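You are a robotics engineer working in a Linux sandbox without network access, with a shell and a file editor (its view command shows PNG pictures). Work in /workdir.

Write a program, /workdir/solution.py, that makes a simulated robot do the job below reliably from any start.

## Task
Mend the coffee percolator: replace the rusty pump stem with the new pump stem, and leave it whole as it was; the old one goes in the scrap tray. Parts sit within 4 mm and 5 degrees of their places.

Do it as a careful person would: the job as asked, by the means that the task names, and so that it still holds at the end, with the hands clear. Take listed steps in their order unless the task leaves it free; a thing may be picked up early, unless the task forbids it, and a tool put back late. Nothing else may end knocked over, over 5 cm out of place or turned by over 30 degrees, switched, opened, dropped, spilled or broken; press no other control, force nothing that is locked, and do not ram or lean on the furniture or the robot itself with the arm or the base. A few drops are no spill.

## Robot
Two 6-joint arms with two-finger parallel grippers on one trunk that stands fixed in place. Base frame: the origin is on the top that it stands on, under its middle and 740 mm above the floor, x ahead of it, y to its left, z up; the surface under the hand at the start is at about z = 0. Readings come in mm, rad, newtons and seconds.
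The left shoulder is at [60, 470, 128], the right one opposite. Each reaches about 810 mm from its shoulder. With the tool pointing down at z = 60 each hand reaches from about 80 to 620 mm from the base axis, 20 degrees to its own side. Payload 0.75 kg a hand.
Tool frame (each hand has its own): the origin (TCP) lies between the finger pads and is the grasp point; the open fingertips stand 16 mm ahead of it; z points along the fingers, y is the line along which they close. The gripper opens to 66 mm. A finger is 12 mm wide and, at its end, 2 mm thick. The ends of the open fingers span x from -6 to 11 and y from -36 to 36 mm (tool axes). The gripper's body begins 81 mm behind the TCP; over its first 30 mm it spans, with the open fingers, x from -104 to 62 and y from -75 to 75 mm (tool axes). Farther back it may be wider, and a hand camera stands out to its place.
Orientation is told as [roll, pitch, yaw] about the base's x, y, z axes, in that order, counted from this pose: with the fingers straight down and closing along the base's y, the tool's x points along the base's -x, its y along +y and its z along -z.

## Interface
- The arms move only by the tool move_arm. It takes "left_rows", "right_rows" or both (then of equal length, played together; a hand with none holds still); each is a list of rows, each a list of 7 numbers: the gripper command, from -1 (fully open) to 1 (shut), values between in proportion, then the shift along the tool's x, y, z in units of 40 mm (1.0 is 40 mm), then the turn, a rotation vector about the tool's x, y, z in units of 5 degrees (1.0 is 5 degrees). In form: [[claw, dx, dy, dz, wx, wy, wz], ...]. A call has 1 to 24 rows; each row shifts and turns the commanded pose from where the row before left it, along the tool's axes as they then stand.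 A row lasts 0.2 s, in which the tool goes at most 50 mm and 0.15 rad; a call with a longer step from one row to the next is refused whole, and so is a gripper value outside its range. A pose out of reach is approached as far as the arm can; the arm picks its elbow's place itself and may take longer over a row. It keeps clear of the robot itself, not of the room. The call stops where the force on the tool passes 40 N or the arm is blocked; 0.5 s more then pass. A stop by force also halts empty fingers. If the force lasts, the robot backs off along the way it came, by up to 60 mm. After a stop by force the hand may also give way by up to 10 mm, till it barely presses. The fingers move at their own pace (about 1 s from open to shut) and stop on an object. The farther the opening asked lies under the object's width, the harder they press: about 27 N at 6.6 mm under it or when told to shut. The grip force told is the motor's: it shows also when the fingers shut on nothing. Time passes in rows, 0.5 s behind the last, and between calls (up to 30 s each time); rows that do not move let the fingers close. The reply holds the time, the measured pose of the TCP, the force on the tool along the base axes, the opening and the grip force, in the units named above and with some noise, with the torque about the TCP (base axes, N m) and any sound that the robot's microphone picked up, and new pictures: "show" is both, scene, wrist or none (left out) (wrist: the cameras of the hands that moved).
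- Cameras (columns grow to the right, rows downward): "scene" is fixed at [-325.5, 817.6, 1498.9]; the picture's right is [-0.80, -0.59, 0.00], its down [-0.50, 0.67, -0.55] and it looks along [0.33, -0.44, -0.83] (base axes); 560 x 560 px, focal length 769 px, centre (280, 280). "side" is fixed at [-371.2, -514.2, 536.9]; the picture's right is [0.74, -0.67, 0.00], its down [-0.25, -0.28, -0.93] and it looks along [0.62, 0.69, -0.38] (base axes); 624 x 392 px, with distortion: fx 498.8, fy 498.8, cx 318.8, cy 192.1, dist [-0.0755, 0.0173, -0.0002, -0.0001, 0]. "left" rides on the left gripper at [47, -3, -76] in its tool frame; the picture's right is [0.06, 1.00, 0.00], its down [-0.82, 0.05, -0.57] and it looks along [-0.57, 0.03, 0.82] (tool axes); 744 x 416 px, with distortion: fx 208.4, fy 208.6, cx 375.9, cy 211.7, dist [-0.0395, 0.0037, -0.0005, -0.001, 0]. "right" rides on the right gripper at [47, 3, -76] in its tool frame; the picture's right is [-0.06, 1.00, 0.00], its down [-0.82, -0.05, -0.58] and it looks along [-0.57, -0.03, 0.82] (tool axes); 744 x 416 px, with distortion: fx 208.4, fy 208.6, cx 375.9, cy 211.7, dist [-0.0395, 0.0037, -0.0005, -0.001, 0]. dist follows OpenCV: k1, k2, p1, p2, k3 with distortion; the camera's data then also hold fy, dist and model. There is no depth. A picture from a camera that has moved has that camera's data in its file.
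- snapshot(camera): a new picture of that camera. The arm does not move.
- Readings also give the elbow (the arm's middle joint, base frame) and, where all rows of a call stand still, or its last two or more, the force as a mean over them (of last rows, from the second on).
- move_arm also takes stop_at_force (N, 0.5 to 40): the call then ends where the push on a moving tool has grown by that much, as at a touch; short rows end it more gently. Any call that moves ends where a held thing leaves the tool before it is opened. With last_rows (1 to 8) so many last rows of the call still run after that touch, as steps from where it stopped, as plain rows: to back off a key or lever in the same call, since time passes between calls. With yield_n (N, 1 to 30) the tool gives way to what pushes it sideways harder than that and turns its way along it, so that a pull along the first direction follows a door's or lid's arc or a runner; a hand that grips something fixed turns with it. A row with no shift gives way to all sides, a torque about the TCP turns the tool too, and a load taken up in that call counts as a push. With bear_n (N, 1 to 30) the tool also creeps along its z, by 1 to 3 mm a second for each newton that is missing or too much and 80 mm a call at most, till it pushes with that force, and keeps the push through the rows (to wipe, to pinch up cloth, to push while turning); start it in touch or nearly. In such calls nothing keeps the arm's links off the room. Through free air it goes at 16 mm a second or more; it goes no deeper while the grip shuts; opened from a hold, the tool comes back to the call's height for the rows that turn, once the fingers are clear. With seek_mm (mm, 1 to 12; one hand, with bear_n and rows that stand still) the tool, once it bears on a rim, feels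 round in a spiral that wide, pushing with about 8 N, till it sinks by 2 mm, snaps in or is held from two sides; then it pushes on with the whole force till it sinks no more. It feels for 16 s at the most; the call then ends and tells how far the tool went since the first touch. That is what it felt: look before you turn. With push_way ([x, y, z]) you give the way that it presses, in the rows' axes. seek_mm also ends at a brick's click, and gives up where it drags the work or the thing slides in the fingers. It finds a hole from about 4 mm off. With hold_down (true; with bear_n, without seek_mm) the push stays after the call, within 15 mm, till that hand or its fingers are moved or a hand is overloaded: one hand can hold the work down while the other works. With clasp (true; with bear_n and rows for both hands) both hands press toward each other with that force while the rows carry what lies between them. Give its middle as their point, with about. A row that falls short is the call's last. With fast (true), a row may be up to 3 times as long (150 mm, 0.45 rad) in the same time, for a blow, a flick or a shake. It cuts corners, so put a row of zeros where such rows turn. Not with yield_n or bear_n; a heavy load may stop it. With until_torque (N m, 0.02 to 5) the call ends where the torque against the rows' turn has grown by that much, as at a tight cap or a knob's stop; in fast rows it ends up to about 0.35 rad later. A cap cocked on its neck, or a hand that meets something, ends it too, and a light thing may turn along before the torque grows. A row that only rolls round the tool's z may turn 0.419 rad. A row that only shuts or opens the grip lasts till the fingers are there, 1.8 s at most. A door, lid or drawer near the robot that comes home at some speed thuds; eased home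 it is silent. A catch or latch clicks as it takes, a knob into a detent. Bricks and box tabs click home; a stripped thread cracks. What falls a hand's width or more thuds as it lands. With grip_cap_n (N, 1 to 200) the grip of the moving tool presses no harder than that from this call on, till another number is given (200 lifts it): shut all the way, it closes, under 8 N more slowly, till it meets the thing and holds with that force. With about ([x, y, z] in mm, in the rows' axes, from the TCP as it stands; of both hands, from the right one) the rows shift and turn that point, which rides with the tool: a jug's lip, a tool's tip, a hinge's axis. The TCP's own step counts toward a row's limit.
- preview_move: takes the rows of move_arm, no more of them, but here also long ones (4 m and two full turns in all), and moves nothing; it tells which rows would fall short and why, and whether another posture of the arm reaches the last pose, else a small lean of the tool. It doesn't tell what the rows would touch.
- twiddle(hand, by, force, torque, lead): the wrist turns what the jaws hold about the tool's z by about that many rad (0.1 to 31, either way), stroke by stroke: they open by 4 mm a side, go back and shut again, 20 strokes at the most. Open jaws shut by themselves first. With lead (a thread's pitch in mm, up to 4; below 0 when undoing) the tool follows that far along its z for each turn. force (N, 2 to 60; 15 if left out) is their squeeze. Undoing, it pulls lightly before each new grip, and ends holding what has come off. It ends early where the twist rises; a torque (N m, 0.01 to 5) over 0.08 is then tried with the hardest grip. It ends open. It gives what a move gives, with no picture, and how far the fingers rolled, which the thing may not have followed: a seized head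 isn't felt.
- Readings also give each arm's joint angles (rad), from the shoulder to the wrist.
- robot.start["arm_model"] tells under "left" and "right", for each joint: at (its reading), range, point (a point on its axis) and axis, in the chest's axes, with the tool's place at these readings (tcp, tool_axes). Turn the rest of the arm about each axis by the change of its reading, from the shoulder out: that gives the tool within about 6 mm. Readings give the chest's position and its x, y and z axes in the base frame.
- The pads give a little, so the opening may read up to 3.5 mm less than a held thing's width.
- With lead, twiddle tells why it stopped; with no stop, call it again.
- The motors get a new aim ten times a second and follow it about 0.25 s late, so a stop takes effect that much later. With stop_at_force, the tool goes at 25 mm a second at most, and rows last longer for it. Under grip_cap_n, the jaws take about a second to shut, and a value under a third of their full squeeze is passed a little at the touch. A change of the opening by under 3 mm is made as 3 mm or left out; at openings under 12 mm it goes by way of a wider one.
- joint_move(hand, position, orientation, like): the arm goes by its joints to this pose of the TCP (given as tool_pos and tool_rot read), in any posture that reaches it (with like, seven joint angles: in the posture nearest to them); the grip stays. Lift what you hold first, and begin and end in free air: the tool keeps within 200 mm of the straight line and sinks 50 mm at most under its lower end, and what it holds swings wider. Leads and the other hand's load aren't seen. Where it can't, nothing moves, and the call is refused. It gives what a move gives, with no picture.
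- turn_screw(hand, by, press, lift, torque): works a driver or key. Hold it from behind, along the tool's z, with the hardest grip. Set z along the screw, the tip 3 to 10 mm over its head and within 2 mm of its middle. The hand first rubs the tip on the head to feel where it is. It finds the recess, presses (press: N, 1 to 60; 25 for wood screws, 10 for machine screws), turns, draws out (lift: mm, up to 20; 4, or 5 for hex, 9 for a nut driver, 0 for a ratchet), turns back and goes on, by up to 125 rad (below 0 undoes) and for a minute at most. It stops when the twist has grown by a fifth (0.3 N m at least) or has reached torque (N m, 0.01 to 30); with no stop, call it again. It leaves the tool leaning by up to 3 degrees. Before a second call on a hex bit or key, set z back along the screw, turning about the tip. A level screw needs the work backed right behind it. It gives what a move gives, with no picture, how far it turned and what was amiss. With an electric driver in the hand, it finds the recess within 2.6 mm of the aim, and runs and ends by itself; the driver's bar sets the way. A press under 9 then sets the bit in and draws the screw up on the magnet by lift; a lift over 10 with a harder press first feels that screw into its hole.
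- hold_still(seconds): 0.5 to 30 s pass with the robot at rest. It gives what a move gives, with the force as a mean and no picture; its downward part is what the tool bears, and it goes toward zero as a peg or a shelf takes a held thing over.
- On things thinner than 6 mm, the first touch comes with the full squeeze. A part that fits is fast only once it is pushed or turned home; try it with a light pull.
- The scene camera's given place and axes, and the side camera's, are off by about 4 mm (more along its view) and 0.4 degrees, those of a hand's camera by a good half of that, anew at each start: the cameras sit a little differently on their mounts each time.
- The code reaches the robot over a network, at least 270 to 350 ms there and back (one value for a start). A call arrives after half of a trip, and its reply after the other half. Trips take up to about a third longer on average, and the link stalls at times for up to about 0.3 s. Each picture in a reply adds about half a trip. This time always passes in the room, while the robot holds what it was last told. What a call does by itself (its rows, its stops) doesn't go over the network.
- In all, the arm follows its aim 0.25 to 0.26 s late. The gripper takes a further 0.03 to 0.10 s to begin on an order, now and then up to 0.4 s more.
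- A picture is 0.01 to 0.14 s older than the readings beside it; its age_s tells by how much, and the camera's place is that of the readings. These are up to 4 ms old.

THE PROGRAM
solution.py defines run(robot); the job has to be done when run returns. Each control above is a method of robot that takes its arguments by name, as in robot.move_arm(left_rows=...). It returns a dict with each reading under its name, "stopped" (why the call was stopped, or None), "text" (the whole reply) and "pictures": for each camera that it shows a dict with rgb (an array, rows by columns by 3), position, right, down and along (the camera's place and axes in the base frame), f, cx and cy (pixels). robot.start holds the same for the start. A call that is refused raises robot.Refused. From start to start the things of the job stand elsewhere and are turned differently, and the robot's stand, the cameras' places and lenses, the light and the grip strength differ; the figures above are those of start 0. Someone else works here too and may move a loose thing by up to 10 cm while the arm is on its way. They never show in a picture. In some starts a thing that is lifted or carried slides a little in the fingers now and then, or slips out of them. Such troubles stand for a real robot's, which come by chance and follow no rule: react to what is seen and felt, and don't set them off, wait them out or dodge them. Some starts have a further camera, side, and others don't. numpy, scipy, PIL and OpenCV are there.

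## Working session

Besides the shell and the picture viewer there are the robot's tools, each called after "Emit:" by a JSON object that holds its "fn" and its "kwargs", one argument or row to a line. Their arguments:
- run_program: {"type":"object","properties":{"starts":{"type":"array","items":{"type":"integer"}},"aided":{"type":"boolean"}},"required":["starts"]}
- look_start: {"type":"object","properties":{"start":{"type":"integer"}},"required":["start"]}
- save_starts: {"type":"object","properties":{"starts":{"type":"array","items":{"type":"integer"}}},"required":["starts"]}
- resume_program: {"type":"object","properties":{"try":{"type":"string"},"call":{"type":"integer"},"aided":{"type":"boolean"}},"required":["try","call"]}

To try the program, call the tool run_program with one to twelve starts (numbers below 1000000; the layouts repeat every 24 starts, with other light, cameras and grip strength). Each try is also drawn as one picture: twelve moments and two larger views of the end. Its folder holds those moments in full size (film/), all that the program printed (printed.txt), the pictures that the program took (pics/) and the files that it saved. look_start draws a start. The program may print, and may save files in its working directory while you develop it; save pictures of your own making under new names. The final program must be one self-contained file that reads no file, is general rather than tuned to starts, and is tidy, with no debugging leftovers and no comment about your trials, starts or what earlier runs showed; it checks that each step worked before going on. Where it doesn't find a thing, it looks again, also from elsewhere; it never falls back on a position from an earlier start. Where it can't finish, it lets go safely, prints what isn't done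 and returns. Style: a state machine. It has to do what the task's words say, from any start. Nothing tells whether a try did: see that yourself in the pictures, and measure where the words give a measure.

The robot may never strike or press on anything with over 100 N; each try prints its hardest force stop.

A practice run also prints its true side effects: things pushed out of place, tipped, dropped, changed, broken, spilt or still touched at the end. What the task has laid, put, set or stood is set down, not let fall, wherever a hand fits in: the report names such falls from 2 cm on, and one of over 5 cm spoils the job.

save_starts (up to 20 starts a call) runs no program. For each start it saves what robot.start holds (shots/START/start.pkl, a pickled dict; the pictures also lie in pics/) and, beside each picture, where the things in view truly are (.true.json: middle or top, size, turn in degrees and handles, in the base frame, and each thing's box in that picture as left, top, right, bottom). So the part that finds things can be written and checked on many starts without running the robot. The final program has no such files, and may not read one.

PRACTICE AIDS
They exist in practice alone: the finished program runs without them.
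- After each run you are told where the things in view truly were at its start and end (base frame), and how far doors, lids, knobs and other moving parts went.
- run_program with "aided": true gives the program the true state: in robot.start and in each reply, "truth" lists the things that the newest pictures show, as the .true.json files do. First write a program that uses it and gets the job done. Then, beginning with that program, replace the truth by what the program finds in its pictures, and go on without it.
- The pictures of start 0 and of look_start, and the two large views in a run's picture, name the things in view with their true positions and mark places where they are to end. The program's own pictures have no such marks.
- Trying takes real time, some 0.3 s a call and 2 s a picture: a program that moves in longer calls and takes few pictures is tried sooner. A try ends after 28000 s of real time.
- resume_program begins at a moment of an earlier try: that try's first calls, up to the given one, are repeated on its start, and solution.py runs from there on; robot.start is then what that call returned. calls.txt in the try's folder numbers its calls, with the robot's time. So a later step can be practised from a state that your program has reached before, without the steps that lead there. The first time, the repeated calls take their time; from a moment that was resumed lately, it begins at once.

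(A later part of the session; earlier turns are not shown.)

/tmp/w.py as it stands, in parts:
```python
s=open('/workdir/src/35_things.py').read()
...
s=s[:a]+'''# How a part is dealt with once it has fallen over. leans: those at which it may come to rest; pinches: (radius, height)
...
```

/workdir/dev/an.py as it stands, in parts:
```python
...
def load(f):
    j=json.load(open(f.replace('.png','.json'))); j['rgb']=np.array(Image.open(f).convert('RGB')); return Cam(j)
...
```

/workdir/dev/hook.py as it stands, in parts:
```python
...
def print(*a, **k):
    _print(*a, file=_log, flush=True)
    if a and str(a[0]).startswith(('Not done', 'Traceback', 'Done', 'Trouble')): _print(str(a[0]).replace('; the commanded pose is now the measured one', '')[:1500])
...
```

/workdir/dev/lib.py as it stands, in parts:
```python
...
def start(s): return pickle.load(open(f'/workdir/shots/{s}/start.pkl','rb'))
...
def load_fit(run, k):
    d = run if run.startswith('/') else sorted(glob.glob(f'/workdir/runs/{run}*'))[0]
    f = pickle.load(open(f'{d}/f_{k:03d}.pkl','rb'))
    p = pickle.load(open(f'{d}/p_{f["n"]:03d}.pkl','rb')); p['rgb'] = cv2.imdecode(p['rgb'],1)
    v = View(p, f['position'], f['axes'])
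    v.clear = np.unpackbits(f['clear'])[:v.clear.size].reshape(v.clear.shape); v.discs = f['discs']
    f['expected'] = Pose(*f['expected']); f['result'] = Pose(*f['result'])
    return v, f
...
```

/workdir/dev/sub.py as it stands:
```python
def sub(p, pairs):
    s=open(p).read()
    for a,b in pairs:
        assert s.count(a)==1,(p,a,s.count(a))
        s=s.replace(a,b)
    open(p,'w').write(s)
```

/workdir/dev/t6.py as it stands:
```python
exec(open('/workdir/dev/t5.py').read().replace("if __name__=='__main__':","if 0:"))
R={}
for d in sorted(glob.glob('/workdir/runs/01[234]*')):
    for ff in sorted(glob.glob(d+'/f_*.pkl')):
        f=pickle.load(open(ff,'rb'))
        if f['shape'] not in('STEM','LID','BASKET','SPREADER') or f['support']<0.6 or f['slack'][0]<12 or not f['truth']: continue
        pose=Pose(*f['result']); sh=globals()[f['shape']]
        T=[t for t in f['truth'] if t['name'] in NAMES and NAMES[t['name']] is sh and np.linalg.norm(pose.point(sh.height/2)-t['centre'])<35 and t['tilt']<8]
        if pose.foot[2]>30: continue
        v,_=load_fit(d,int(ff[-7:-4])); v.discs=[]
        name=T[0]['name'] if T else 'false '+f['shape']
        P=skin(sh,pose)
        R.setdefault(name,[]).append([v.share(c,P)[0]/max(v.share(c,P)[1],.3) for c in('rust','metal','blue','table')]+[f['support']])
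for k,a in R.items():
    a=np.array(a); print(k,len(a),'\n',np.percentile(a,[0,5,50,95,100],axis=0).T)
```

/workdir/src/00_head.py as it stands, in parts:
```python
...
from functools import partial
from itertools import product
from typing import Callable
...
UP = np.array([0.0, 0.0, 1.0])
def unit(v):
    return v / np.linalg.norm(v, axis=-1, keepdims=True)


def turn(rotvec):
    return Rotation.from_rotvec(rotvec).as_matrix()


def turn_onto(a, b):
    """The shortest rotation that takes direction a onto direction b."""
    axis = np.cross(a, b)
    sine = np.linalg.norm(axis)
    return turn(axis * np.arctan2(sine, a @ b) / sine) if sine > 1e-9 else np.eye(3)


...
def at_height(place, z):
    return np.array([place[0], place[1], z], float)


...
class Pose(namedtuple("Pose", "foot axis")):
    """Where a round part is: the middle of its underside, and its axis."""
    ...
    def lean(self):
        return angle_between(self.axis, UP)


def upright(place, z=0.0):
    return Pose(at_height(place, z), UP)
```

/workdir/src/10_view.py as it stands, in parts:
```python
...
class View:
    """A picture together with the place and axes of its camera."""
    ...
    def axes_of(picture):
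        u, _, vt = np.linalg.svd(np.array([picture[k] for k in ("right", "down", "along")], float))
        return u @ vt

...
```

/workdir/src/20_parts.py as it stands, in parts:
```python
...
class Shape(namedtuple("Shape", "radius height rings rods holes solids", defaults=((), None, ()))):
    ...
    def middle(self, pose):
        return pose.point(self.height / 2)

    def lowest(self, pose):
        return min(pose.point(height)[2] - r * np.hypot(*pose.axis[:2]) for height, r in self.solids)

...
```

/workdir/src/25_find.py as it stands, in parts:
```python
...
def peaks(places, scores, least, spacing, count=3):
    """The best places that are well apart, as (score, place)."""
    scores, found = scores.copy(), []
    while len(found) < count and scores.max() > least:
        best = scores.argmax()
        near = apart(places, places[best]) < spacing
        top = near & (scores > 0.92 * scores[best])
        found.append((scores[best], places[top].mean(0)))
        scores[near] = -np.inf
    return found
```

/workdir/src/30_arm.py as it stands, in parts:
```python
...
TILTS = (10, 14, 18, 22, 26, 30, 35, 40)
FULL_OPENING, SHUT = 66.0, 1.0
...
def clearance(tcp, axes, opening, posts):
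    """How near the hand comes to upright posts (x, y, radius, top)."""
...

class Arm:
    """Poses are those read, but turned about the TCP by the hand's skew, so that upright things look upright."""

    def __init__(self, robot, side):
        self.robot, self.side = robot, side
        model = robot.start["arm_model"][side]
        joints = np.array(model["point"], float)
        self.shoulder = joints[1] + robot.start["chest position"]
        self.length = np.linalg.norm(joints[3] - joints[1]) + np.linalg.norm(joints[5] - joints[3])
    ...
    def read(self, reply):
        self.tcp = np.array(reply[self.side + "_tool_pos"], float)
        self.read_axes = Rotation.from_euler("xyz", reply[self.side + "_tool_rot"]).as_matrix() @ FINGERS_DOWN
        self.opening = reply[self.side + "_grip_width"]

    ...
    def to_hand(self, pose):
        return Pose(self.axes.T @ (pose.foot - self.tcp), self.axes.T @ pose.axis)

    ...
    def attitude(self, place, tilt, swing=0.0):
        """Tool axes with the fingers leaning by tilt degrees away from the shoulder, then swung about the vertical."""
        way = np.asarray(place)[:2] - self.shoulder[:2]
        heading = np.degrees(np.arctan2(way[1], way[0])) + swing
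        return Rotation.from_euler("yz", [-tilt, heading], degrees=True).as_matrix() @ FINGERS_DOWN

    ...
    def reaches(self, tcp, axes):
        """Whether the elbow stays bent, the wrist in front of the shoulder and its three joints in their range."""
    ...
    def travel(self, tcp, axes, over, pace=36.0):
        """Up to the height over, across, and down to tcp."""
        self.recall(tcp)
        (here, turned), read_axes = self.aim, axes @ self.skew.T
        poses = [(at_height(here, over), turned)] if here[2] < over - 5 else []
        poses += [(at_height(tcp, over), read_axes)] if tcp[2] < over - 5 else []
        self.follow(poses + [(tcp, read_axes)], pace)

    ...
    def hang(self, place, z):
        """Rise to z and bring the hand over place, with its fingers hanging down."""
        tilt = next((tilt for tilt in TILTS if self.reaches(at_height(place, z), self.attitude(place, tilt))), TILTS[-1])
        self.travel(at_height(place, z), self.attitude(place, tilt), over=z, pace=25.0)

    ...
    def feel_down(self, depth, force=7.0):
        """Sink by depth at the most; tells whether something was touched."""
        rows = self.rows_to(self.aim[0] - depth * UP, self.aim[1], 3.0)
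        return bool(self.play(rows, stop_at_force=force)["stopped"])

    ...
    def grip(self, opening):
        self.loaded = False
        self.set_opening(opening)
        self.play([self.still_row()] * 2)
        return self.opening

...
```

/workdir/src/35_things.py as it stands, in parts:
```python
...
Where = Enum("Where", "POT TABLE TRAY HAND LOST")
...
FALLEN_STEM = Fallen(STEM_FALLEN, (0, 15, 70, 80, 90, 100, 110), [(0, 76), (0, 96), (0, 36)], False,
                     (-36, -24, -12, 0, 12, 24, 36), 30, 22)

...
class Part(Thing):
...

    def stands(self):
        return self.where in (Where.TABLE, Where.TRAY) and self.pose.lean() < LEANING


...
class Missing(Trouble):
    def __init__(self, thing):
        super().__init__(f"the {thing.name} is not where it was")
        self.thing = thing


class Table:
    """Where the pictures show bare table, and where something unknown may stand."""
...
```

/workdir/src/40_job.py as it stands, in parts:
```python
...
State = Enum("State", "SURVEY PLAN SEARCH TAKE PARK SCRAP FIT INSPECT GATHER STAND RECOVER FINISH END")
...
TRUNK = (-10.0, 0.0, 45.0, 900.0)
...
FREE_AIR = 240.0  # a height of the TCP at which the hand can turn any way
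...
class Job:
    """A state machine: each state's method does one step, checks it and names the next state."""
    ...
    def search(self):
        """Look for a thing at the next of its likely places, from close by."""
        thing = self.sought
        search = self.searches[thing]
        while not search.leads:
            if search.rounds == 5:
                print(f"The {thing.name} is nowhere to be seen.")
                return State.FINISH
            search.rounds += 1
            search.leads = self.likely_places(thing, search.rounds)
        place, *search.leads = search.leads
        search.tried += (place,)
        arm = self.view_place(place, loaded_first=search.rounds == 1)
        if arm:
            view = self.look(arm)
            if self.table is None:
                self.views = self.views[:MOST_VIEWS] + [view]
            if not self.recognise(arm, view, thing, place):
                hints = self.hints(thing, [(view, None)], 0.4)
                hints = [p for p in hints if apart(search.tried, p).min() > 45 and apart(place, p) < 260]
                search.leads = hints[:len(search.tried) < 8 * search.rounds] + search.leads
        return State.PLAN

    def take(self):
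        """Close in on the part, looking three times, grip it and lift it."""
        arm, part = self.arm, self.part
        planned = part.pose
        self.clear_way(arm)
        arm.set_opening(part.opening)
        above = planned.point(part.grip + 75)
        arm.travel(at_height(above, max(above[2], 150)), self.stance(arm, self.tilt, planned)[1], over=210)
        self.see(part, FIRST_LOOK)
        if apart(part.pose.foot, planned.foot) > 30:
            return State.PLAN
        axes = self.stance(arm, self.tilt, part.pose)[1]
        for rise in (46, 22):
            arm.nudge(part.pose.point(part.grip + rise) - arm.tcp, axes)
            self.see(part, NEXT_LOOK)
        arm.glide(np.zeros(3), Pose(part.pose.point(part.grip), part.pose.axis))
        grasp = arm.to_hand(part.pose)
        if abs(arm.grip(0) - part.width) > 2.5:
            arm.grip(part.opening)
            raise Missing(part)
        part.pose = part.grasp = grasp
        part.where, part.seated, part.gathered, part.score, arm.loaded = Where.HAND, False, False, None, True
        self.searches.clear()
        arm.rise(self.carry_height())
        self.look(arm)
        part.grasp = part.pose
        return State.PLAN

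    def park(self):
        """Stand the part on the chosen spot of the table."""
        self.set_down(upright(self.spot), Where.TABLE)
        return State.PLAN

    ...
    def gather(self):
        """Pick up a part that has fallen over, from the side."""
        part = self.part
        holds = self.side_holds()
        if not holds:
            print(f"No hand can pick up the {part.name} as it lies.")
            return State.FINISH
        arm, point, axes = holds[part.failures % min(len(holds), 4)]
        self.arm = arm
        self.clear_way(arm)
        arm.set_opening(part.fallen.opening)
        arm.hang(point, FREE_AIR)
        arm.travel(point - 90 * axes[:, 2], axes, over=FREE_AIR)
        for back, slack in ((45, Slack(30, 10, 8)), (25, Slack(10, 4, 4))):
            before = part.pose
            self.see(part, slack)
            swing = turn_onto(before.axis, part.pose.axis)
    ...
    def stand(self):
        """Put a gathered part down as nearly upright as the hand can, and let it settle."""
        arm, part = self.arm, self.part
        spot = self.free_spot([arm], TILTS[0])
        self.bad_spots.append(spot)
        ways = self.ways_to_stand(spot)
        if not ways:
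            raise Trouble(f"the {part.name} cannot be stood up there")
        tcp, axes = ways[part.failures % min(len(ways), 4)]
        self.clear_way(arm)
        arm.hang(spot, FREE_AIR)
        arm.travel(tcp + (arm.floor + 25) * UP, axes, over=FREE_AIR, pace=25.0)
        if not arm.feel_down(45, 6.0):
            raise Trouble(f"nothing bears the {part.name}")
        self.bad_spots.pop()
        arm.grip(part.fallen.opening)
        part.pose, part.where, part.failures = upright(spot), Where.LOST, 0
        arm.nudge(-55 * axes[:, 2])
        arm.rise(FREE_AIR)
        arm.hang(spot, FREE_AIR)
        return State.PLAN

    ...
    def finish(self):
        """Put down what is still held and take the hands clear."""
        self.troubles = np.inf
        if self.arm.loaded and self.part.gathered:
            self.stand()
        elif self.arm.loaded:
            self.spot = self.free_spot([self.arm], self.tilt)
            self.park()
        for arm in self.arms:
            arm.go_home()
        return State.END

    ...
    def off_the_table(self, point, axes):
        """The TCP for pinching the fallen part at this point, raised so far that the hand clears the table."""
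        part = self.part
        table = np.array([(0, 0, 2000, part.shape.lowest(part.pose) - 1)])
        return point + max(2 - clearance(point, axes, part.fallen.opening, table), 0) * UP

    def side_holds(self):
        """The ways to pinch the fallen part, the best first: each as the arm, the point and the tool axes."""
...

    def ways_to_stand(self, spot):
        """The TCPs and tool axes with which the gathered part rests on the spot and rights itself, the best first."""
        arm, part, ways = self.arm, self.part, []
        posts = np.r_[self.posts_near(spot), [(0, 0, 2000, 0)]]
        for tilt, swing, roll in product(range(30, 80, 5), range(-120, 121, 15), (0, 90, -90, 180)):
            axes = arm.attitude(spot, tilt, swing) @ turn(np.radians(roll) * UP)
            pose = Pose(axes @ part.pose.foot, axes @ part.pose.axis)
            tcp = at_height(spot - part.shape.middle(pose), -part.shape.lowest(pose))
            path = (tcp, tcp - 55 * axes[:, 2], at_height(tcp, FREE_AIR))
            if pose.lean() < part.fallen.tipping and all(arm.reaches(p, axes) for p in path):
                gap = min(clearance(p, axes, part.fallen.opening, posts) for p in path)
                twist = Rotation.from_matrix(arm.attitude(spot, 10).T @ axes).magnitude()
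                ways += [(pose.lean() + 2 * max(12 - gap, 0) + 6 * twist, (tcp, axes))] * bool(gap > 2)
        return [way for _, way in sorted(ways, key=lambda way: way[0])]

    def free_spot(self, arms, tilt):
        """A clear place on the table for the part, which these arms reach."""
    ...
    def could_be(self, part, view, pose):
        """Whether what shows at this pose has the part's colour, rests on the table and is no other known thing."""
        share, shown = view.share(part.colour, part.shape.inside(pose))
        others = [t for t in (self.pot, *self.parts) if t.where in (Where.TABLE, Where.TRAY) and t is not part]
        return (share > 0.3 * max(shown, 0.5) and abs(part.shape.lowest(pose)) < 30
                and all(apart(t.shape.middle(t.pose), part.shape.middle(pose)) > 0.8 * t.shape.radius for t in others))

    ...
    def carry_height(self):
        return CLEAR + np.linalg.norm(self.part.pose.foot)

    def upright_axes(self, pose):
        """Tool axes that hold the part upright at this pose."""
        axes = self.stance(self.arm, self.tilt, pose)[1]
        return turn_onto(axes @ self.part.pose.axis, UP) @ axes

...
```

```bash
cd /workdir && cat > dev/lg.sh <<'E'
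#!/bin/bash
# lg.sh run pattern n name : log lines after a pattern, compact, with the truth of one thing
grep -m1 -A$3 "$2" /workdir/runs/$1/log.txt | python3 -c "
import sys,re
for l in sys.stdin:
    l=l.rstrip()
    if 'TRUE' in l or l.startswith('DROP'):
        m=re.search(r\"\('$4', (\[.*?\]), (\d+)\)\", l); print('   T', m.group(1) if m else '-', m.group(2) if m else '')
    else: print(re.sub(r' +',' ',re.sub(r' rot \[.*| tilt \d+ spot.*| d \[.*?\]','',l))[:150])"
E
chmod +x dev/lg.sh; dev/lg.sh 015_start37 ^DROP 62 rustystem; echo; dev/lg.sh 015_start38 ^DROP 30 rustystem
```

```text
   T [267, 304, 34] 81
   T [267, 304, 34] 81
Trouble at SCRAP: dropped on purpose
>> RECOVER rusty stem left
 c80 t154.6 l n2 tcp [233.3 278.1 260.3] lag [ 0.8 -0.1 0.1] F [-4.8 4.5 -5.7] w 0.0
 c81 t156.3 l n2 tcp [233.7 278.2 260.5] lag [1.2 0. 0.3] F [-2.2 1.5 -2.4] w 24.1
   T [267, 304, 34] 81
>> SEARCH rusty stem left
 c82 t158.1 l n2 tcp [204.6 312.1 258.6] lag [ 3.7 -2.9 -1.4] F [ 4.8 -5.7 4.7] w 65.9
 #034 pic31 STEM r130 g1 sup 0.95 n 123 h 0 foot [269.8 145.1 -3.1] lean [-0.7 1.2]
 #035 pic31 POT r20 g1 sup 0.92 n 153 h 0 foot [126. 194. 0.9] lean [0. 0.]
 #036 pic31 STEM_IN_POT r36 g25 sup 0.72 n 56 h 0 foot [160.2 222.6 5.6] lean [-3.2 23.9]
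   T [267, 304, 34] 81
>> TAKE rusty stem left
 c84 t163.7 l n12 tcp [155.1 292.1 165.1] lag [ 4.5 -2.5 2.5] F [ 0.9 -2. 5.3] w 32.0
 #037 pic32 POT r50 g1 sup 0.84 n 97 h 0 foot [130.3 196.7 -2.6] lean [-1.4 -0.8]
 #038 pic32 STEM_IN_POT r10 g1 sup 0.53 n 40 h 0 foot [164.1 226.4 1.4] lean [-2.6 23.2]
   T [267, 304, 34] 81
Trouble at TAKE: the rusty stem is not where it was
>> RECOVER rusty stem left
 c86 t167.5 l n4 tcp [150.9 295. 204.1] lag [ 0.3 0.4 -5.9] F [ 1. -1.5 -6.3] w 32.0
   T [267, 304, 34] 81
>> SEARCH rusty stem left
 c87 t169.8 l n7 tcp [116.1 241.4 256.4] lag [ 1.8 1.7 -3.6] F [-1.6 6.5 -5.4] w 65.9
 #039 pic33 STEM r130 g1 sup 0.52 n 66 h 0 foot [ 81.8 114.9 -0. ] lean [ 1.3 -0.7]
 #040 pic33 POT r20 g1 sup 0.87 n 174 h 0 foot [123.7 191.8 -0.7] lean [ 0. -0.]
 #041 pic33 STEM_IN_POT r36 g25 sup 0.62 n 48 h 0 foot [153.7 191.2 4.3] lean [24.4 1.6]
 #042 pic33 STEM_FALLEN r48 g188 sup 0.55 n 71 h 0 foot [198. 182.9 36.3] lean [-49.2 -28.3]
   T [267, 304, 34] 81
>> SEARCH rusty stem left
 c89 t177.7 l n7 tcp [256. 341.7 258.5] lag [-2.4 2.5 -1.5] F [-4.2 2.1 -5.8] w 65.9
 #043 pic34 STEM r130 g1 sup 0.52 n 63 h 0 foot [288.6 273.8 2.5] lean [-1.7 -5.4]
 #044 pic34 STEM_FALLEN r48 g188 sup 0.82 n 84 h 0 foot [221.9 265.3 26.7] lean [45.5 34.6]
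   T [267, 304, 34] 81
>> GATHER rusty stem left
 c91 t184.3 l n2 tcp [294.2 323.9 237.7] lag [-3.9 0.5 -2.3] F [-6.5 3.5 -6.3] w 29.9
 c92 t188.8 l n18 tcp [344.1 342.9 112.9] lag [ 2. -1.7 4.1] F [1.8 0.2 4.5] w 29.9
 #045 pic35 STEM_FALLEN r30 g9 sup 0.88 n 92 h 0 foot [223.9 264.4 21.3] lean [43.2 36.7]
 c94 t192.4 l n5 tcp [315.6 335.5 69.8] lag [ 2.1 -2.3 -2.1] F [12.1 -2.5 -2.2] w 29.9
 #046 pic36 STEM_FALLEN r10 g9 sup 0.92 n 76 h 0 foot [222.5 265. 20.2] lean [43.2 35.5]
 c96 t195.4 l n2 tcp [304.4 328.6 63.1] lag [ 2.1 -2.4 -3.6] F [11.3 -3.8 -1.7] w 29.9
 c97 t196.7 l n2 tcp [300.6 327.1 54.9] lag [ 3.9 -1.5 0.2] F [ 7. -1.6 1.7] w 29.9
 c98 t197.8 l n1 tcp [297.8 325.5 49.5] lag [ 4.7 -1.4 2.9] F [ 2.2 -0.3 4.6] w 29.9
 c99 t198.9 l n1 tcp [295.2 325.3 43.6] lag [ 4. -1. 2.4] F [1.1 0.2 5.1] w 29.9
 c100 t200.0 l n1 tcp [294.7 324.3 42. ] lag [ 3.8 -1.1 3. ] F [1.7 0.7 5. ] w 29.9
 c101 t201.8 l n2 tcp [294.4 323.7 40.7] lag [ 3.5 -1.7 1.7] F [1.5 1.2 4.5] w 7.9
 c102 t203.7 l n5 tcp [289.6 324.6 94.4] lag [-1.3 -0.8 -6.3] F [ 1. -0.3 -6.9] w 7.9
 c103 t208.3 l n19 tcp [293.4 323.7 238.9] lag [ 3.8 -0.9 -1.1] F [ 8.2 -4.4 4.6] w 7.9
   T [273, 340, 211] 49
>> STAND rusty stem left
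 c104 t211.3 l n9 tcp [439.5 459. 237.9] lag [-0.5 -1. -2.1] F [-10.5 -0.4 -6.8] w 7.9
 c105 t214.8 l n13 tcp [441.7 456.9 122.4] lag [ 2.3 -3.3 0.9] F [ 1.1 -0.2 4.5] w 7.9
 !! move_arm ['stopped in row 15 (left hand):']
 c106 t218.6 l n15 tcp [442.4 456.2 91. ] lag [0. 0. 0.] F [ 0.3 0.4 -4.4] w 7.9
 c107 t220.2 l n2 tcp [442.3 457.3 90.4] lag [-0.1 1.1 -0.6] F [ 0. 1.1 -1.7] w 30.2
 c108 t222.3 l n6 tcp [402.2 469.4 120.7] lag [ 3. 0.4 -1.8] F [ 9.6 1.7 -3.3] w 30.2
 c109 t225.2 l n9 tcp [397.5 470.5 232.6] lag [-1.7 1.5 -7.4] F [ 3.3 -1.1 -7.2] w 30.2
 c110 t227.7 l n8 tcp [439. 462.1 239.1] lag [-1. 2.1 -0.9] F [-8.2 1. -5.5] w 30.2
   T [454, 451, 59] 0
>> SEARCH rusty stem left
 c111 t229.2 l n3 tcp [395.9 463. 256.1] lag [ 3.9 0.9 -3.9] F [10.8 1. 5.9] w 65.9
 #047 pic37 STEM r130 g1 sup 0.88 n 105 h 0 foot [451.7 452.8 4.6] lean [ 0.2 -0.4]
   T [454, 451, 59] 0

   T [127, 148, 15] 100
   T [127, 148, 15] 100
Trouble at SCRAP: dropped on purpose
>> RECOVER rusty stem left
 c102 t204.7 l n2 tcp [262.9 147.4 253. ] lag [-0.5 1.1 -0.7] F [ 7.2 -10.4 6.5] w 0.0
 c103 t207.2 l n2 tcp [262.4 146.9 252.9] lag [-1. 0.6 -0.8] F [ 0.9 -3.7 2.7] w 24.1
   T [127, 148, 15] 100
>> SEARCH rusty stem left
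 c104 t208.7 l n3 tcp [238.7 189.9 260.8] lag [-1.8 1.5 0.8] F [ 5.8 -9.9 6.4] w 66.0
 #039 pic36 STEM r130 g1 sup 0.45 n 59 h 0 foot [386.2 21.6 2.5] lean [-0.1 -0.6]
 #040 pic36 STEM_FALLEN r48 g188 sup 0.77 n 83 h 0 foot [294.2 92.7 29.3] lean [-3.6 54.7]
   T [127, 148, 15] 100
>> GATHER rusty stem left
No hand can pick up the rusty stem as it lies.
   T [127, 148, 15] 100
>> FINISH rusty stem left
 c106 t216.9 l n10 tcp [285.8 477.4 313.5] lag [-4.1 7.5 -4.6] F [-5.2 0.3 -9.1] w 66.0
   T [127, 148, 15] 100
Not done: the rusty stem is not in the scrap tray; the new stem is not in its place; the basket is not in its place; the spreader is not in its place;
RSS 298 cpu 17.85502
```

```bash
cd /workdir && dev/lg.sh 015_start39 ^DROP 48 rustystem | cut -c1-130; echo; dev/lg.sh 015_start36 ^DROP 40 rustystem | grep -v "^ c"
```

```text
   T [176, 11, 15] 100
   T [176, 11, 15] 100
Trouble at PARK: dropped on purpose
>> RECOVER rusty stem right
 c83 t153.2 r n2 tcp [177.8 -30.4 256.2] lag [0.5 1. 0.6] F [-1.9 -6.5 -2.7] w 0.0
 c84 t154.7 r n2 tcp [177.9 -30.3 256.2] lag [0.6 1.1 0.6] F [-2.9 -8.1 -4.6] w 24.1
   T [176, 11, 15] 100
>> SEARCH rusty stem right
 c85 t156.4 r n2 tcp [167.7 -77.9 255.4] lag [ 0.2 5.8 -4.6] F [ 4. 13.7 6. ] w 66.0
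 #034 pic31 STEM r130 g1 sup 0.61 n 75 h 0 foot [171. -30.2 1.3] lean [-2.1 -4.5]
 #035 pic31 POT r20 g1 sup 0.90 n 66 h 0 foot [ 104.1 -150.7 1.2] lean [0. 0.]
 #036 pic31 STEM_IN_POT r36 g25 sup 0.36 n 27 h 0 foot [ 116.9 -106.1 8.8] lean [-0.6 20.9]
 #037 pic31 STEM_FALLEN r48 g188 sup 0.81 n 102 h 0 foot [159.1 -44.7 22.9] lean [14.3 54.7]
   T [176, 11, 15] 100
>> GATHER rusty stem right
 c87 t165.7 r n12 tcp [ 287.6 -467.9 313. ] lag [-2.5 2.1 -4.9] F [-4.3 0.6 -6.9] w 66.0
 c88 t170.7 l n21 tcp [167.5 -5.5 232.3] lag [-0.5 4.8 -7.7] F [-3.3 13.8 -7.8] w 29.9
 c89 t173.4 l n9 tcp [172.1 24.2 97.8] lag [-3.7 2.6 -3. ] F [ 0.2 -1.6 4.6] w 29.9
 #038 pic32 STEM_FALLEN r30 g9 sup 0.86 n 69 h 0 foot [167. -37.1 25.8] lean [14.1 55. ]
 c91 t176.7 l n4 tcp [178.1 15.8 59.6] lag [-5. 6.4 -7.8] F [-3.8 10.2 1.8] w 29.9
 #039 pic33 STEM_FALLEN r10 g9 sup 0.91 n 80 h 0 foot [163.4 -42.2 21.1] lean [14.7 55.2]
 c93 t179.6 l n3 tcp [178.3 0.2 43.1] lag [-0.9 7. -7. ] F [-4.5 11.5 0.8] w 29.9
 c94 t180.8 l n2 tcp [173.4 -3.9 29.8] lag [-0.9 7.5 -6.7] F [-2. 11. 1.5] w 29.9
 c95 t181.8 l n1 tcp [172.4 -5.6 22.2] lag [-1.5 8.2 -7.2] F [-2.8 10. 1.7] w 29.9
 c96 t182.9 l n1 tcp [172.9 -7.8 19. ] lag [-1.3 7.8 -7.2] F [-2.5 10.3 3.8] w 29.9
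 c97 t184.5 l n2 tcp [173.2 -9.4 19.1] lag [-1. 6.2 -7.1] F [-4. 11.6 1.6] w 6.8
 c98 t186.1 l n4 tcp [171.9 -8.5 59.5] lag [ -2.3 7.1 -19.6] F [ 0.6 -2.2 -7.6] w 6.8
 c99 t189.4 l n12 tcp [169.9 -5.3 230.9] lag [-2. 3.2 -9.1] F [-2.5 14.8 -8.1] w 6.8
   T [161, 16, 228] 92
>> STAND rusty stem left
   T [161, 16, 228] 92
Trouble at STAND: the rusty stem cannot be stood up there
>> RECOVER rusty stem left
 c100 t190.8 l n2 tcp [170. -5.4 231.1] lag [-1.9 3.1 -8.9] F [-1.6 14.1 -7.1] w 6.8
   T [161, 16, 228] 92
>> STAND rusty stem left
   T [161, 16, 228] 92
Trouble at STAND: the rusty stem cannot be stood up there
>> RECOVER rusty stem left
 c102 t193.3 l n2 tcp [170. -5.6 231.3] lag [-1.9 2.9 -8.7] F [-3.4 12.7 -6. ] w 6.8
   T [161, 15, 229] 92
>> STAND rusty stem left
   T [161, 15, 229] 92
Trouble at STAND: the rusty stem cannot be stood up there
>> RECOVER rusty stem left
 c104 t195.9 l n2 tcp [170. -5.8 231.4] lag [-1.9 2.7 -8.6] F [-2.3 10.7 -4.3] w 6.8
   T [161, 15, 229] 92
>> STAND rusty stem left
   T [161, 15, 229] 92

   T [164, 1, 67] 13
   T [164, 1, 67] 13
Trouble at SCRAP: dropped on purpose
>> RECOVER rusty stem left
   T [164, 1, 67] 13
>> SEARCH rusty stem left
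 #034 pic31 STEM r130 g1 sup 0.52 n 67 h 0 foot [184.5 -3.7 5.8] lean [-1.2 2.7]
 #035 pic31 POT r20 g1 sup 0.77 n 153 h 0 foot [175.6 1.6 0.2] lean [0. 0.]
 #036 pic31 STEM_IN_POT r36 g25 sup 0.96 n 75 h 0 foot [157.6 -9. 2.7] lean [12.9 2.2]
   T [164, 1, 67] 13
>> TAKE rusty stem left
 #037 pic32 POT r50 g1 sup 0.97 n 145 h 0 foot [168.9 0.9 3.3] lean [ 0.2 -0.1]
 #038 pic32 STEM_IN_POT r10 g1 sup 0.93 n 71 h 0 foot [150.4 -4.9 5.5] lean [12.4 1.7]
 #039 pic33 POT r10 g1 sup 0.98 n 130 h 0 foot [169.7 1.3 3.4] lean [-0.1 0.1]
 #040 pic33 STEM_IN_POT r10 g1 sup 0.84 n 64 h 0 foot [149.6 -1.8 6.3] lean [13.5 -0.1]
 #041 pic34 POT r10 g1 sup 0.97 n 104 h 0 foot [169.3 2. 3.6] lean [-0.1 -0. ]
 #042 pic34 STEM_IN_POT r10 g1 sup 0.80 n 61 h 0 foot [148.1 0. 7.3] lean [14.6 -1.6]
 #043 pic35 STEM r4 g1 sup 0.43 n 46 h 0 foot [148.1 4.4 165.4] lean [13.1 -4.2]
 #044 pic35 STEM r6 g81 sup 0.56 n 53 h 0 foot [148.3 -3.9 145.1] lean [12.5 5.2]
   T [171, 7, 224] 2
>> SCRAP rusty stem left
 #045 pic36 STEM r4 g1 sup 0.50 n 50 h 0 foot [ 89.8 293.8 161.2] lean [-0.7 -1.1]
 #046 pic36 STEM r6 g81 sup 0.61 n 46 h 0 foot [108.1 256.9 168.4] lean [-10.4 17.5]
 !! move_arm ['stopped in row 18 (left hand):']
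 #047 pic37 STEM r14 g1 sup 0.28 n 28 h 0 foot [207.3 214.7 3.1] lean [0.8 1.5]
```

```bash
cd /workdir && cat > dev/t8.py <<'E'
exec(open('/workdir/dev/lib.py').read())
class R: start=start(0)
J=Job(R()); arm=J.arms[0]; part=J.old
posts=np.array([TRUNK,(0,0,2000,0)])
for spot in [(300,400,0),(400,300,0),(500,470,0)]:
  spot=np.array(spot,float)
  for ang in (78,-78,60,-60):
    axis=np.array([-np.sin(np.radians(ang)),0,-np.cos(np.radians(ang))]); part.pose=Pose(-76*axis+(0,0,7),axis)
    res=[]
    for tilt, swing, roll in product(range(30, 80, 5), range(-120, 121, 15), (0, 90, -90, 180)):
            axes = arm.attitude(spot, tilt, swing) @ turn(np.radians(roll) * UP)
            pose = Pose(axes @ part.pose.foot, axes @ part.pose.axis)
            tcp = at_height(spot - part.shape.middle(pose), -part.shape.lowest(pose))
            path = (tcp, tcp - 55 * axes[:, 2], at_height(tcp, FREE_AIR))
            if pose.lean()<22: res.append((tilt,swing,roll,round(pose.lean()),[bool(arm.reaches(p,axes)) for p in path],round(min(clearance(p, axes, 30, posts) for p in path))))
    print(spot,ang,len(res),np.sum([r[4] for r in res],0),[r[:4] for r in res if all(r[4]) and r[5]>2][-4:])
E
python3 dev/t8.py; grep -A1 "STAND" runs/015_start39/log.txt | head -3 | cut -c1-200
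```

```text
[300. 400.   0.] 78 68 [40 40 28] [(75, -60, 0, 3), (75, 60, 0, 3), (75, 75, 0, 3), (75, 90, 0, 3)]
[300. 400.   0.] -78 68 [40 40 28] [(70, -60, 180, 8), (70, 60, 180, 8), (70, 75, 180, 8), (70, 90, 180, 8)]
[300. 400.   0.] 60 136 [86 82 72] [(75, -60, 0, 15), (75, 60, 0, 15), (75, 75, 0, 15), (75, 90, 0, 15)]
[300. 400.   0.] -60 136 [86 82 72] [(75, -60, 180, 15), (75, 60, 180, 15), (75, 75, 180, 15), (75, 90, 180, 15)]
[400. 300.   0.] 78 68 [54 52 52] [(75, 45, 0, 3), (75, 60, 0, 3), (75, 75, 0, 3), (75, 90, 0, 3)]
[400. 300.   0.] -78 68 [54 52 52] [(70, 45, 180, 8), (70, 60, 180, 8), (70, 75, 180, 8), (70, 90, 180, 8)]
[400. 300.   0.] 60 136 [112 117 114] [(75, 45, 0, 15), (75, 60, 0, 15), (75, 75, 0, 15), (75, 90, 0, 15)]
[400. 300.   0.] -60 136 [112 116 110] [(75, 45, 180, 15), (75, 60, 180, 15), (75, 75, 180, 15), (75, 90, 180, 15)]
[500. 470.   0.] 78 68 [48 46 50] [(75, 45, 0, 3), (75, 60, 0, 3), (75, 75, 0, 3), (75, 90, 0, 3)]
[500. 470.   0.] -78 68 [48 46 50] [(70, 45, 180, 8), (70, 60, 180, 8), (70, 75, 180, 8), (70, 90, 180, 8)]
[500. 470.   0.] 60 136 [106 107 108] [(75, 45, 0, 15), (75, 60, 0, 15), (75, 75, 0, 15), (75, 90, 0, 15)]
[500. 470.   0.] -60 136 [106 106 104] [(75, 45, 180, 15), (75, 60, 180, 15), (75, 75, 180, 15), (75, 90, 180, 15)]
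>> STAND rusty stem left tilt 10 spot [190. -10.   0.]
   TRUE [('percopot', [115, -162, 63], 0), ('pumpstem', [264, -160, 59], 0), ('coffebask', [300, -12, 20], 0), ('coffespre', [381, -250, 8], 0), ('percolid', [273, -340, 25], 0), ('rustystem', [161, 1
Trouble at STAND: the rusty stem cannot be stood up there
```

```bash
cd /workdir && cat > dev/t8.py <<'E'
exec(open('/workdir/dev/lib.py').read())
st=start(0); p=st['pictures']['left']
class R: start=st
J=Job(R()); arm=J.arms[0]; part=J.old
lens_axes=View.axes_of(p) @ arm.read_axes
v,f=load_fit('015_start39',39)
axes=v.axes.T@lens_axes; print(axes, axes.T@f['result'].axis)
E
python3 dev/t8.py
```

```text
[[ 0.24  0.97 -0.08]
 [ 0.92 -0.25 -0.31]
 [-0.32 -0.   -0.95]] [ 0.97  0.01 -0.25]
```

```bash
cd /workdir && cat > dev/t8.py <<'E'
exec(open('/workdir/dev/lib.py').read())
st=start(0)
class R: start=st
J=Job(R()); arm=J.arms[0]; part=J.part=J.old; J.arm=arm
d='/workdir/runs/015_start39'
def V(n):
    p=pickle.load(open(f'{d}/p_{n:03d}.pkl','rb')); p['rgb']=cv2.imdecode(p['rgb'],1); return View(p)
for t,pl in ((J.pot,(115,-162)),(J.tray,(167,146)),(J.new,(264,-160)),(J.lid,(273,-340)),(J.spreader,(381,-250)),(J.basket,(300,-12))): t.pose,t.where=upright(pl),Where.TABLE
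J.table=Table([V(n) for n in range(1,14)],(J.pot,J.tray,J.new))
axis=np.array([0.97,0,-0.25]); part.pose=Pose(-76*axis+(0,0,7),axis); part.where=Where.HAND; arm.tcp=np.array([170,-5,230.])
for k in range(6):
    spot=J.free_spot([arm],10); J.bad_spots.append(spot); print(spot,len(J.ways_to_stand(spot)))
im=np.clip(J.table.open_round*2,0,255).astype(np.uint8)[::-1,::-1]
cv2.imwrite('/workdir/pics/s.png',cv2.resize(im,None,fx=3,fy=3,interpolation=0))
E
python3 dev/t8.py
```

```text
[190. -10.   0.] 18
[340.  90.   0.] 35
[240. 310.   0.] 30
[340. 180.   0.] 43
[310. 260.   0.] 42
[280. 380.   0.] 22
```

```bash
cd /workdir && sed -e "s/f\['slack'\]\[0\]<12/f['slack'][0]!=10/; s/01\[234\]/01[35]/; s/max(v.share(c,P)\[1\],.3)/max(v.share(c,P)[1],.5)/; s/for k,a in R.items():/for k,a in [x for x in R.items() if 'false' not in x[0]]:/" dev/t6.py > /tmp/t6.py && python3 /tmp/t6.py | tr -s ' ' | paste - - - - - - | cut -c1-200
```

```text
rusty pump stem 8 	 [[0.38 0.42 0.65 0.79 0.79]	 [0. 0. 0.04 0.14 0.14]	 [0. 0. 0. 0. 0. ]	 [0.09 0.09 0.11 0.18 0.21]	 [0.86 0.86 0.89 0.93 0.93]]
pump stem 24 	 [[0. 0. 0. 0. 0. ]	 [0.49 0.5 0.56 0.62 0.63]	 [0. 0. 0. 0. 0. ]	 [0.34 0.35 0.43 0.49 0.5 ]	 [0.85 0.86 0.97 1. 1. ]]
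coffee basket 24 	 [[0. 0. 0. 0. 0. ]	 [0.8 0.83 0.94 0.98 1. ]	 [0. 0. 0. 0. 0. ]	 [0. 0. 0. 0. 0. ]	 [0.9 0.91 0.97 0.99 0.99]]
coffee spreader 24 	 [[0. 0. 0. 0. 0. ]	 [0.84 0.85 0.88 0.89 0.89]	 [0. 0. 0. 0. 0. ]	 [0. 0. 0.02 0.1 0.11]	 [0.88 0.89 0.94 0.98 0.99]]
percolator lid 26 	 [[0. 0. 0. 0. 0. ]	 [0.43 0.45 0.49 0.57 0.59]	 [0.41 0.42 0.45 0.51 0.55]	 [0. 0. 0. 0. 0. ]	 [1. 1. 1. 1. 1. ]]
```

```bash
cd /workdir && cat > /tmp/w.py <<'E'
exec(open('/workdir/dev/sub.py').read())
sub('/workdir/src/35_things.py',[
('''(-36, -24, -12, 0, 12, 24, 36), 30, 22)''','''(-36, -24, -12, 0, 12, 24), 30, 30)'''),
('''    def __init__(self, thing):
        super().__init__(f"the {thing.name} is not where it was")
''','''    """A thing has to be sought."""

    def __init__(self, thing, why="is not where it was"):
        super().__init__(f"the {thing.name} {why}")
'''),
('''    def stands(self):''','''    def squeezed(self, pose, flat=False):
        """How a pose in the hand turns about the TCP as the pads shut, on the part's faces if flat, else on its sides."""
        pads = np.array([0.0, 1.0, 0.0])
        axis = pads * np.sign(pose.axis[1]) if flat else unit(pose.axis * (1 - pads))
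        return Pose(turn_onto(pose.axis, axis) @ pose.foot, axis)

    def stands(self):'''),
])
s=open('/workdir/src/35_things.py').read()
a=s.index('    def squeezed'); b=s.index('    def stands')
open('/workdir/src/35_things.py','w').write(s[:a]+s[b:])
sub('/workdir/src/30_arm.py',[('''class Arm:''','''def squeezed(pose, flat=False):
    """How a pose in the hand turns about the TCP as the pads shut: on the part's faces if flat, else on its sides."""
    pads = np.array([0.0, 1.0, 0.0])
    axis = pads * np.sign(pose.axis[1]) if flat else unit(pose.axis * (1 - pads))
    return Pose(turn_onto(pose.axis, axis) @ pose.foot, axis)


class Arm:''')])
sub('/workdir/src/25_find.py',[('top = near & (scores > 0.92 * scores[best])','top = near & (scores >= scores[best] - 0.08 * abs(scores[best]))')])
sub('/workdir/src/40_job.py',[
('''        holds = self.side_holds()
        if not holds:
            print(f"No hand can pick up the {part.name} as it lies.")
            return State.FINISH
        arm, point, axes = holds[part.failures % min(len(holds), 4)]
''','''        holds = list(islice(filter(self.can_stand, self.side_holds()[:40]), part.failures % 4 + 1))
        if not holds:
            raise Missing(part, "cannot be picked up as it seems to lie")
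        arm, point, axes = holds[-1]
'''),
('''        grasp = arm.to_hand(part.pose)
        if arm.grip(0) < SHUT:''','''        grasp = squeezed(arm.to_hand(part.pose), part.fallen.flat)
        if arm.grip(0) < SHUT:'''),
('''            raise Missing(part)
        pads = np.array([0.0, 1.0, 0.0])
        axis = pads * np.sign(grasp.axis[1]) if part.fallen.flat else unit(grasp.axis * (1 - pads))
        part.pose = Pose(turn_onto(grasp.axis, axis) @ grasp.foot, axis)
        part.where, part.gathered, arm.loaded = Where.HAND, True, True
''','''            raise Missing(part, "got away from the fingers")
        part.pose, part.where, part.gathered, arm.loaded = grasp, Where.HAND, True, True
'''),
('''        grasp = arm.to_hand(part.pose)
        if abs(arm.grip(0)''','''        grasp = squeezed(arm.to_hand(part.pose))
        if abs(arm.grip(0)'''),
('ways = self.ways_to_stand(spot)','ways = self.ways_to_stand(arm, part.pose, spot)'),
('''    def ways_to_stand(self, spot):
        """The TCPs and tool axes with which the gathered part rests on the spot and rights itself, the best first."""
        arm, part, ways = self.arm, self.part, []
''','''    def can_stand(self, hold):
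        """Whether the fallen part could be stood up from this hold."""
        (arm, point, axes), pose = hold, self.part.pose
        grasp = Pose(axes.T @ (pose.foot - self.off_the_table(point, axes)), axes.T @ pose.axis)
        return bool(self.ways_to_stand(arm, squeezed(grasp, self.part.fallen.flat), self.free_spot([arm], TILTS[0])))

    def ways_to_stand(self, arm, grasp, spot):
        """The TCPs and tool axes with which the gathered part rests on the spot and rights itself, the best first."""
        part, ways = self.part, []
'''),
('pose = Pose(axes @ part.pose.foot, axes @ part.pose.axis)','pose = Pose(axes @ grasp.foot, axes @ grasp.axis)'),
('''        if self.arm.loaded and self.part.gathered:
            self.stand()
        elif self.arm.loaded:
            self.spot = self.free_spot([self.arm], self.tilt)
            self.park()
''','''        self.bad_spots.clear()
        if self.arm.loaded:
            spot = self.free_spot([self.arm], self.tilt)
            if self.part.gathered:
                self.arm.hang(spot, FREE_AIR)
            else:
                self.arm.travel(at_height(spot, self.carry_height()), self.upright_axes(upright(spot)), self.carry_height())
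            self.arm.feel_down(FREE_AIR + 30)
            self.arm.grip(self.part.opening)
'''),
('share > 0.3 * max(shown, 0.5)','share > 0.22 * max(shown, 0.5)'),
('''                print(f"The {thing.name} is nowhere to be seen.")''','''                print(f"The {thing.name} is nowhere that a hand could take it from.")'''),
])
sub('/workdir/src/00_head.py',[('import product','import islice, product')])
E
python3 /tmp/w.py && dev/build.sh drop 0.6 1 1 "rusty stem new stem"
```

```text
1573 solution.py
```

Emit:
{"fn": "run_program", "kwargs": {
  "starts": [36,38,39,40,41,42],
  "aided": true
}}

```text
start 36: the program ran to its end; ended at 408 s after 232 calls; force stops 0; side effects: none; picture: runs/016_start36/film.png
truly, at the start (base frame, mm): percolator pot middle [174.0, -5.0, 63.0], turned -61.0 degrees; pump stem middle [289.0, -204.0, 59.0], turned 47.0 degrees; percolator lid middle [170.0, 2.0, 143.0], turned -61.0 degrees; perc scrap top [194.0, 229.0, 4.0], turned -78.0 degrees; scrap tray middle [194.0, 229.0, 15.0], turned -78.0 degrees; leaflet middle [610.0, -157.0, 133.0], turned -102.0 degrees
truly, at the end (base frame, mm): percolator pot middle [174.0, -5.0, 63.0], turned -62.0 degrees; pump stem middle [171.0, 2.0, 63.0], turned 79.0 degrees; percolator lid middle [170.0, 3.0, 143.0], turned -61.0 degrees; rusty pump stem middle [204.0, 225.0, 63.0], turned -49.0 degrees; perc scrap top [194.0, 229.0, 4.0], turned -78.0 degrees; scrap tray middle [194.0, 229.0, 15.0], turned -78.0 degrees
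Trouble at SCRAP: dropped on purpose
Done: the percolator is mended.

start 38: the program ran to its end; ended at 591 s after 309 calls; force stops 0; side effects: none; picture: runs/016_start38/film.png
truly, at the start (base frame, mm): percolator pot middle [364.0, -76.0, 63.0], turned -100.0 degrees; pump stem middle [159.0, -133.0, 59.0], turned 50.0 degrees; percolator lid middle [365.0, -68.0, 143.0], turned -100.0 degrees; perc scrap top [353.0, 164.0, 4.0], turned -83.0 degrees; scrap tray middle [353.0, 164.0, 15.0], turned -83.0 degrees; leaflet middle [616.0, -69.0, 133.0], turned -91.0 degrees
truly, at the end (base frame, mm): percolator pot middle [364.0, -75.0, 63.0], turned -100.0 degrees; pump stem middle [366.0, -66.0, 63.0], turned 32.0 degrees; coffee basket middle [367.0, -66.0, 80.0], turned -94.0 degrees; coffee spreader middle [366.0, -66.0, 108.0], turned -94.0 degrees; percolator lid middle [366.0, -67.0, 143.0], turned -100.0 degrees; rusty pump stem middle [369.0, 169.0, 63.0], turned -60.0 degrees; perc scrap top [365.0, 167.0, 4.0], turned -83.0 degrees; scrap tray middle [365.0, 167.0, 15.0], turned -83.0 degrees
Trouble at SCRAP: dropped on purpose
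Trouble at GATHER: the rusty stem is not where it was
Trouble at TAKE: the rusty stem is not where it was
Trouble at FIT: the spreader did not find the stem
Done: the percolator is mended.

start 39: the program ran to its end; ended at 1253 s after 677 calls; force stops 18, the hardest at 55 N; side effects: none; picture: runs/016_start39/film.png
truly, at the start (base frame, mm): percolator pot middle [115.0, -162.0, 63.0], turned -89.0 degrees; pump stem middle [264.0, -160.0, 59.0], turned -176.0 degrees; percolator lid middle [115.0, -154.0, 143.0], turned -89.0 degrees; perc scrap top [167.0, 145.0, 4.0], turned -62.0 degrees
truly, at the end (base frame, mm): percolator pot middle [115.0, -162.0, 63.0], turned -89.0 degrees; pump stem middle [114.0, -153.0, 63.0], turned -107.0 degrees; coffee basket middle [115.0, -153.0, 80.0], turned -95.0 degrees; coffee spreader middle [114.0, -154.0, 108.0], turned -93.0 degrees; percolator lid middle [114.0, -155.0, 143.0], turned -91.0 degrees; rusty pump stem middle [260.0, 216.0, 63.0], turned 57.0 degrees; perc scrap top [259.0, 212.0, 4.0], turned 41.0 degrees; scrap tray middle [259.0, 212.0, 15.0], turned 41.0 degrees
t hand): the force on the tool passed its limit at 48 N (the readings are from after the stop)
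Trouble at GATHER: the right arm stopped in row 2 (right hand): the force on the tool passed its limit at 55 N (the readings are from after the stop)
Trouble at GATHER: the left arm stopped in row 1 (left hand): the force on the tool passed its limit at 45 N (the readings are from after the stop)
Trouble at GATHER: the left arm stopped in row 1 (left hand): the force on the tool passed its limit at 47 N (the readings are from after the stop)
Trouble at GATHER: the left arm stopped in row 1 (left hand): the force on the tool passed its limit at 45 N (the readings are from after the stop)
Trouble at GATHER: the right arm stopped in row 1 (right hand): the force on the tool passed its limit at 52 N (the readings are from after the stop)
Trouble at GATHER: the left arm stopped in row 1 (left hand): the force on the tool passed its limit at 40 N (the readings are from after the stop)
Trouble at GATHER: the left arm stopped in row 1 (left hand): the force on the tool passed its limit at 54 N (the readings are from after the stop)
Trouble at GATHER: the left arm stopped in row 1 (left hand): the force on the tool passed its limit at 48 N (the readings are from after the stop)
Trouble at GATHER: the right hand does not get down
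Trouble at GATHER: the left arm stopped in row 1 (left hand): the force on the tool passed its limit at 40 N (the readings are from after the stop)
Trouble at GATHER: the left arm stopped in row 1 (left hand): the force on the tool passed its limit at 48 N (the readings are from after the stop)
Trouble at GATHER: the left arm stopped in row 1 (left hand): the force on the tool passed its limit at 46 N (the readings are from after the stop)
Trouble at GATHER: the right arm stopped in row 1 (right hand): the force on the tool passed its limit at 55 N (the readings are from after the stop)
Trouble at GATHER: the left arm stopped in row 1 (left hand): the force on the tool passed its limit at 46 N (the readings are from after the stop)
Trouble at GATHER: the left arm stopped in row 1 (left hand): the force on the tool passed its limit at 50 N (the readings are from after the stop)
Trouble at GATHER: the left hand does not get down
Trouble at GATHER: the rusty stem is not where it was
Trouble at TAKE: the rusty stem is not where it was
Trouble at STAND: the left arm fell short
Trouble at FIT: the pot is not where it was
Done: the percolator is mended.

start 40: the program ran to its end; ended at 418 s after 233 calls; force stops 0; side effects: none; picture: runs/016_start40/film.png
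truly, at the start (base frame, mm): percolator pot middle [212.0, -33.0, 63.0], turned -73.0 degrees; pump stem middle [213.0, -217.0, 59.0], turned 96.0 degrees; percolator lid middle [210.0, -25.0, 143.0], turned -73.0 degrees; perc scrap top [312.0, 193.0, 4.0], turned -79.0 degrees; scrap tray middle [312.0, 193.0, 15.0], turned -79.0 degrees; leaflet middle [635.0, -138.0, 133.0], turned -100.0 degrees
truly, at the end (base frame, mm): percolator pot middle [212.0, -33.0, 63.0], turned -73.0 degrees; pump stem middle [211.0, -26.0, 63.0], turned 113.0 degrees; percolator lid middle [210.0, -24.0, 143.0], turned -73.0 degrees; rusty pump stem middle [314.0, 187.0, 63.0], turned -27.0 degrees; perc scrap top [312.0, 193.0, 4.0], turned -79.0 degrees; scrap tray middle [312.0, 193.0, 15.0], turned -79.0 degrees
Trouble at SCRAP: dropped on purpose
Done: the percolator is mended.

start 41: the program ran to its end; ended at 399 s after 231 calls; force stops 0; side effects: perc stem old was dropped, not set down; picture: runs/016_start41/film.png
truly, at the start (base frame, mm): percolator pot middle [210.0, 33.0, 63.0], turned -95.0 degrees; pump stem middle [387.0, -72.0, 59.0], turned 86.0 degrees; percolator lid middle [211.0, 41.0, 143.0], turned -95.0 degrees; perc scrap top [237.0, 314.0, 4.0], turned -80.0 degrees; scrap tray middle [237.0, 314.0, 15.0], turned -80.0 degrees; leaflet middle [607.0, 10.0, 133.0], turned -87.0 degrees
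truly, at the end (base frame, mm): percolator pot middle [210.0, 33.0, 63.0], turned -95.0 degrees; pump stem middle [211.0, 42.0, 63.0], turned 109.0 degrees; percolator lid middle [211.0, 40.0, 143.0], turned -96.0 degrees; rusty pump stem middle [239.0, 312.0, 63.0], turned -55.0 degrees; perc scrap top [237.0, 314.0, 4.0], turned -80.0 degrees; scrap tray middle [237.0, 314.0, 15.0], turned -80.0 degrees
Trouble at SCRAP: dropped on purpose
Done: the percolator is mended.

start 42: the program ran to its end; ended at 380 s after 217 calls; force stops 0; side effects: none; picture: runs/016_start42/film.png
truly, at the start (base frame, mm): percolator pot middle [170.0, -10.0, 63.0], turned -133.0 degrees; pump stem middle [379.0, -106.0, 59.0], turned -177.0 degrees; percolator lid middle [176.0, -4.0, 143.0], turned -133.0 degrees; perc scrap top [141.0, 244.0, 4.0], turned -81.0 degrees; leaflet middle [545.0, 23.0, 133.0], turned -87.0 degrees; scrap tray middle [141.0, 244.0, 15.0], turned -81.0 degrees
truly, at the end (base frame, mm): percolator pot middle [170.0, -11.0, 63.0], turned -133.0 degrees; pump stem middle [176.0, -5.0, 63.0], turned -170.0 degrees; coffee basket middle [176.0, -5.0, 80.0], turned -139.0 degrees; coffee spreader middle [177.0, -5.0, 108.0], turned -140.0 degrees; percolator lid middle [176.0, -4.0, 143.0], turned -132.0 degrees; rusty pump stem middle [147.0, 240.0, 63.0], turned -125.0 degrees; perc scrap top [141.0, 244.0, 4.0], turned -81.0 degrees; scrap tray middle [141.0, 244.0, 15.0], turned -81.0 degrees
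Done: the percolator is mended.
```

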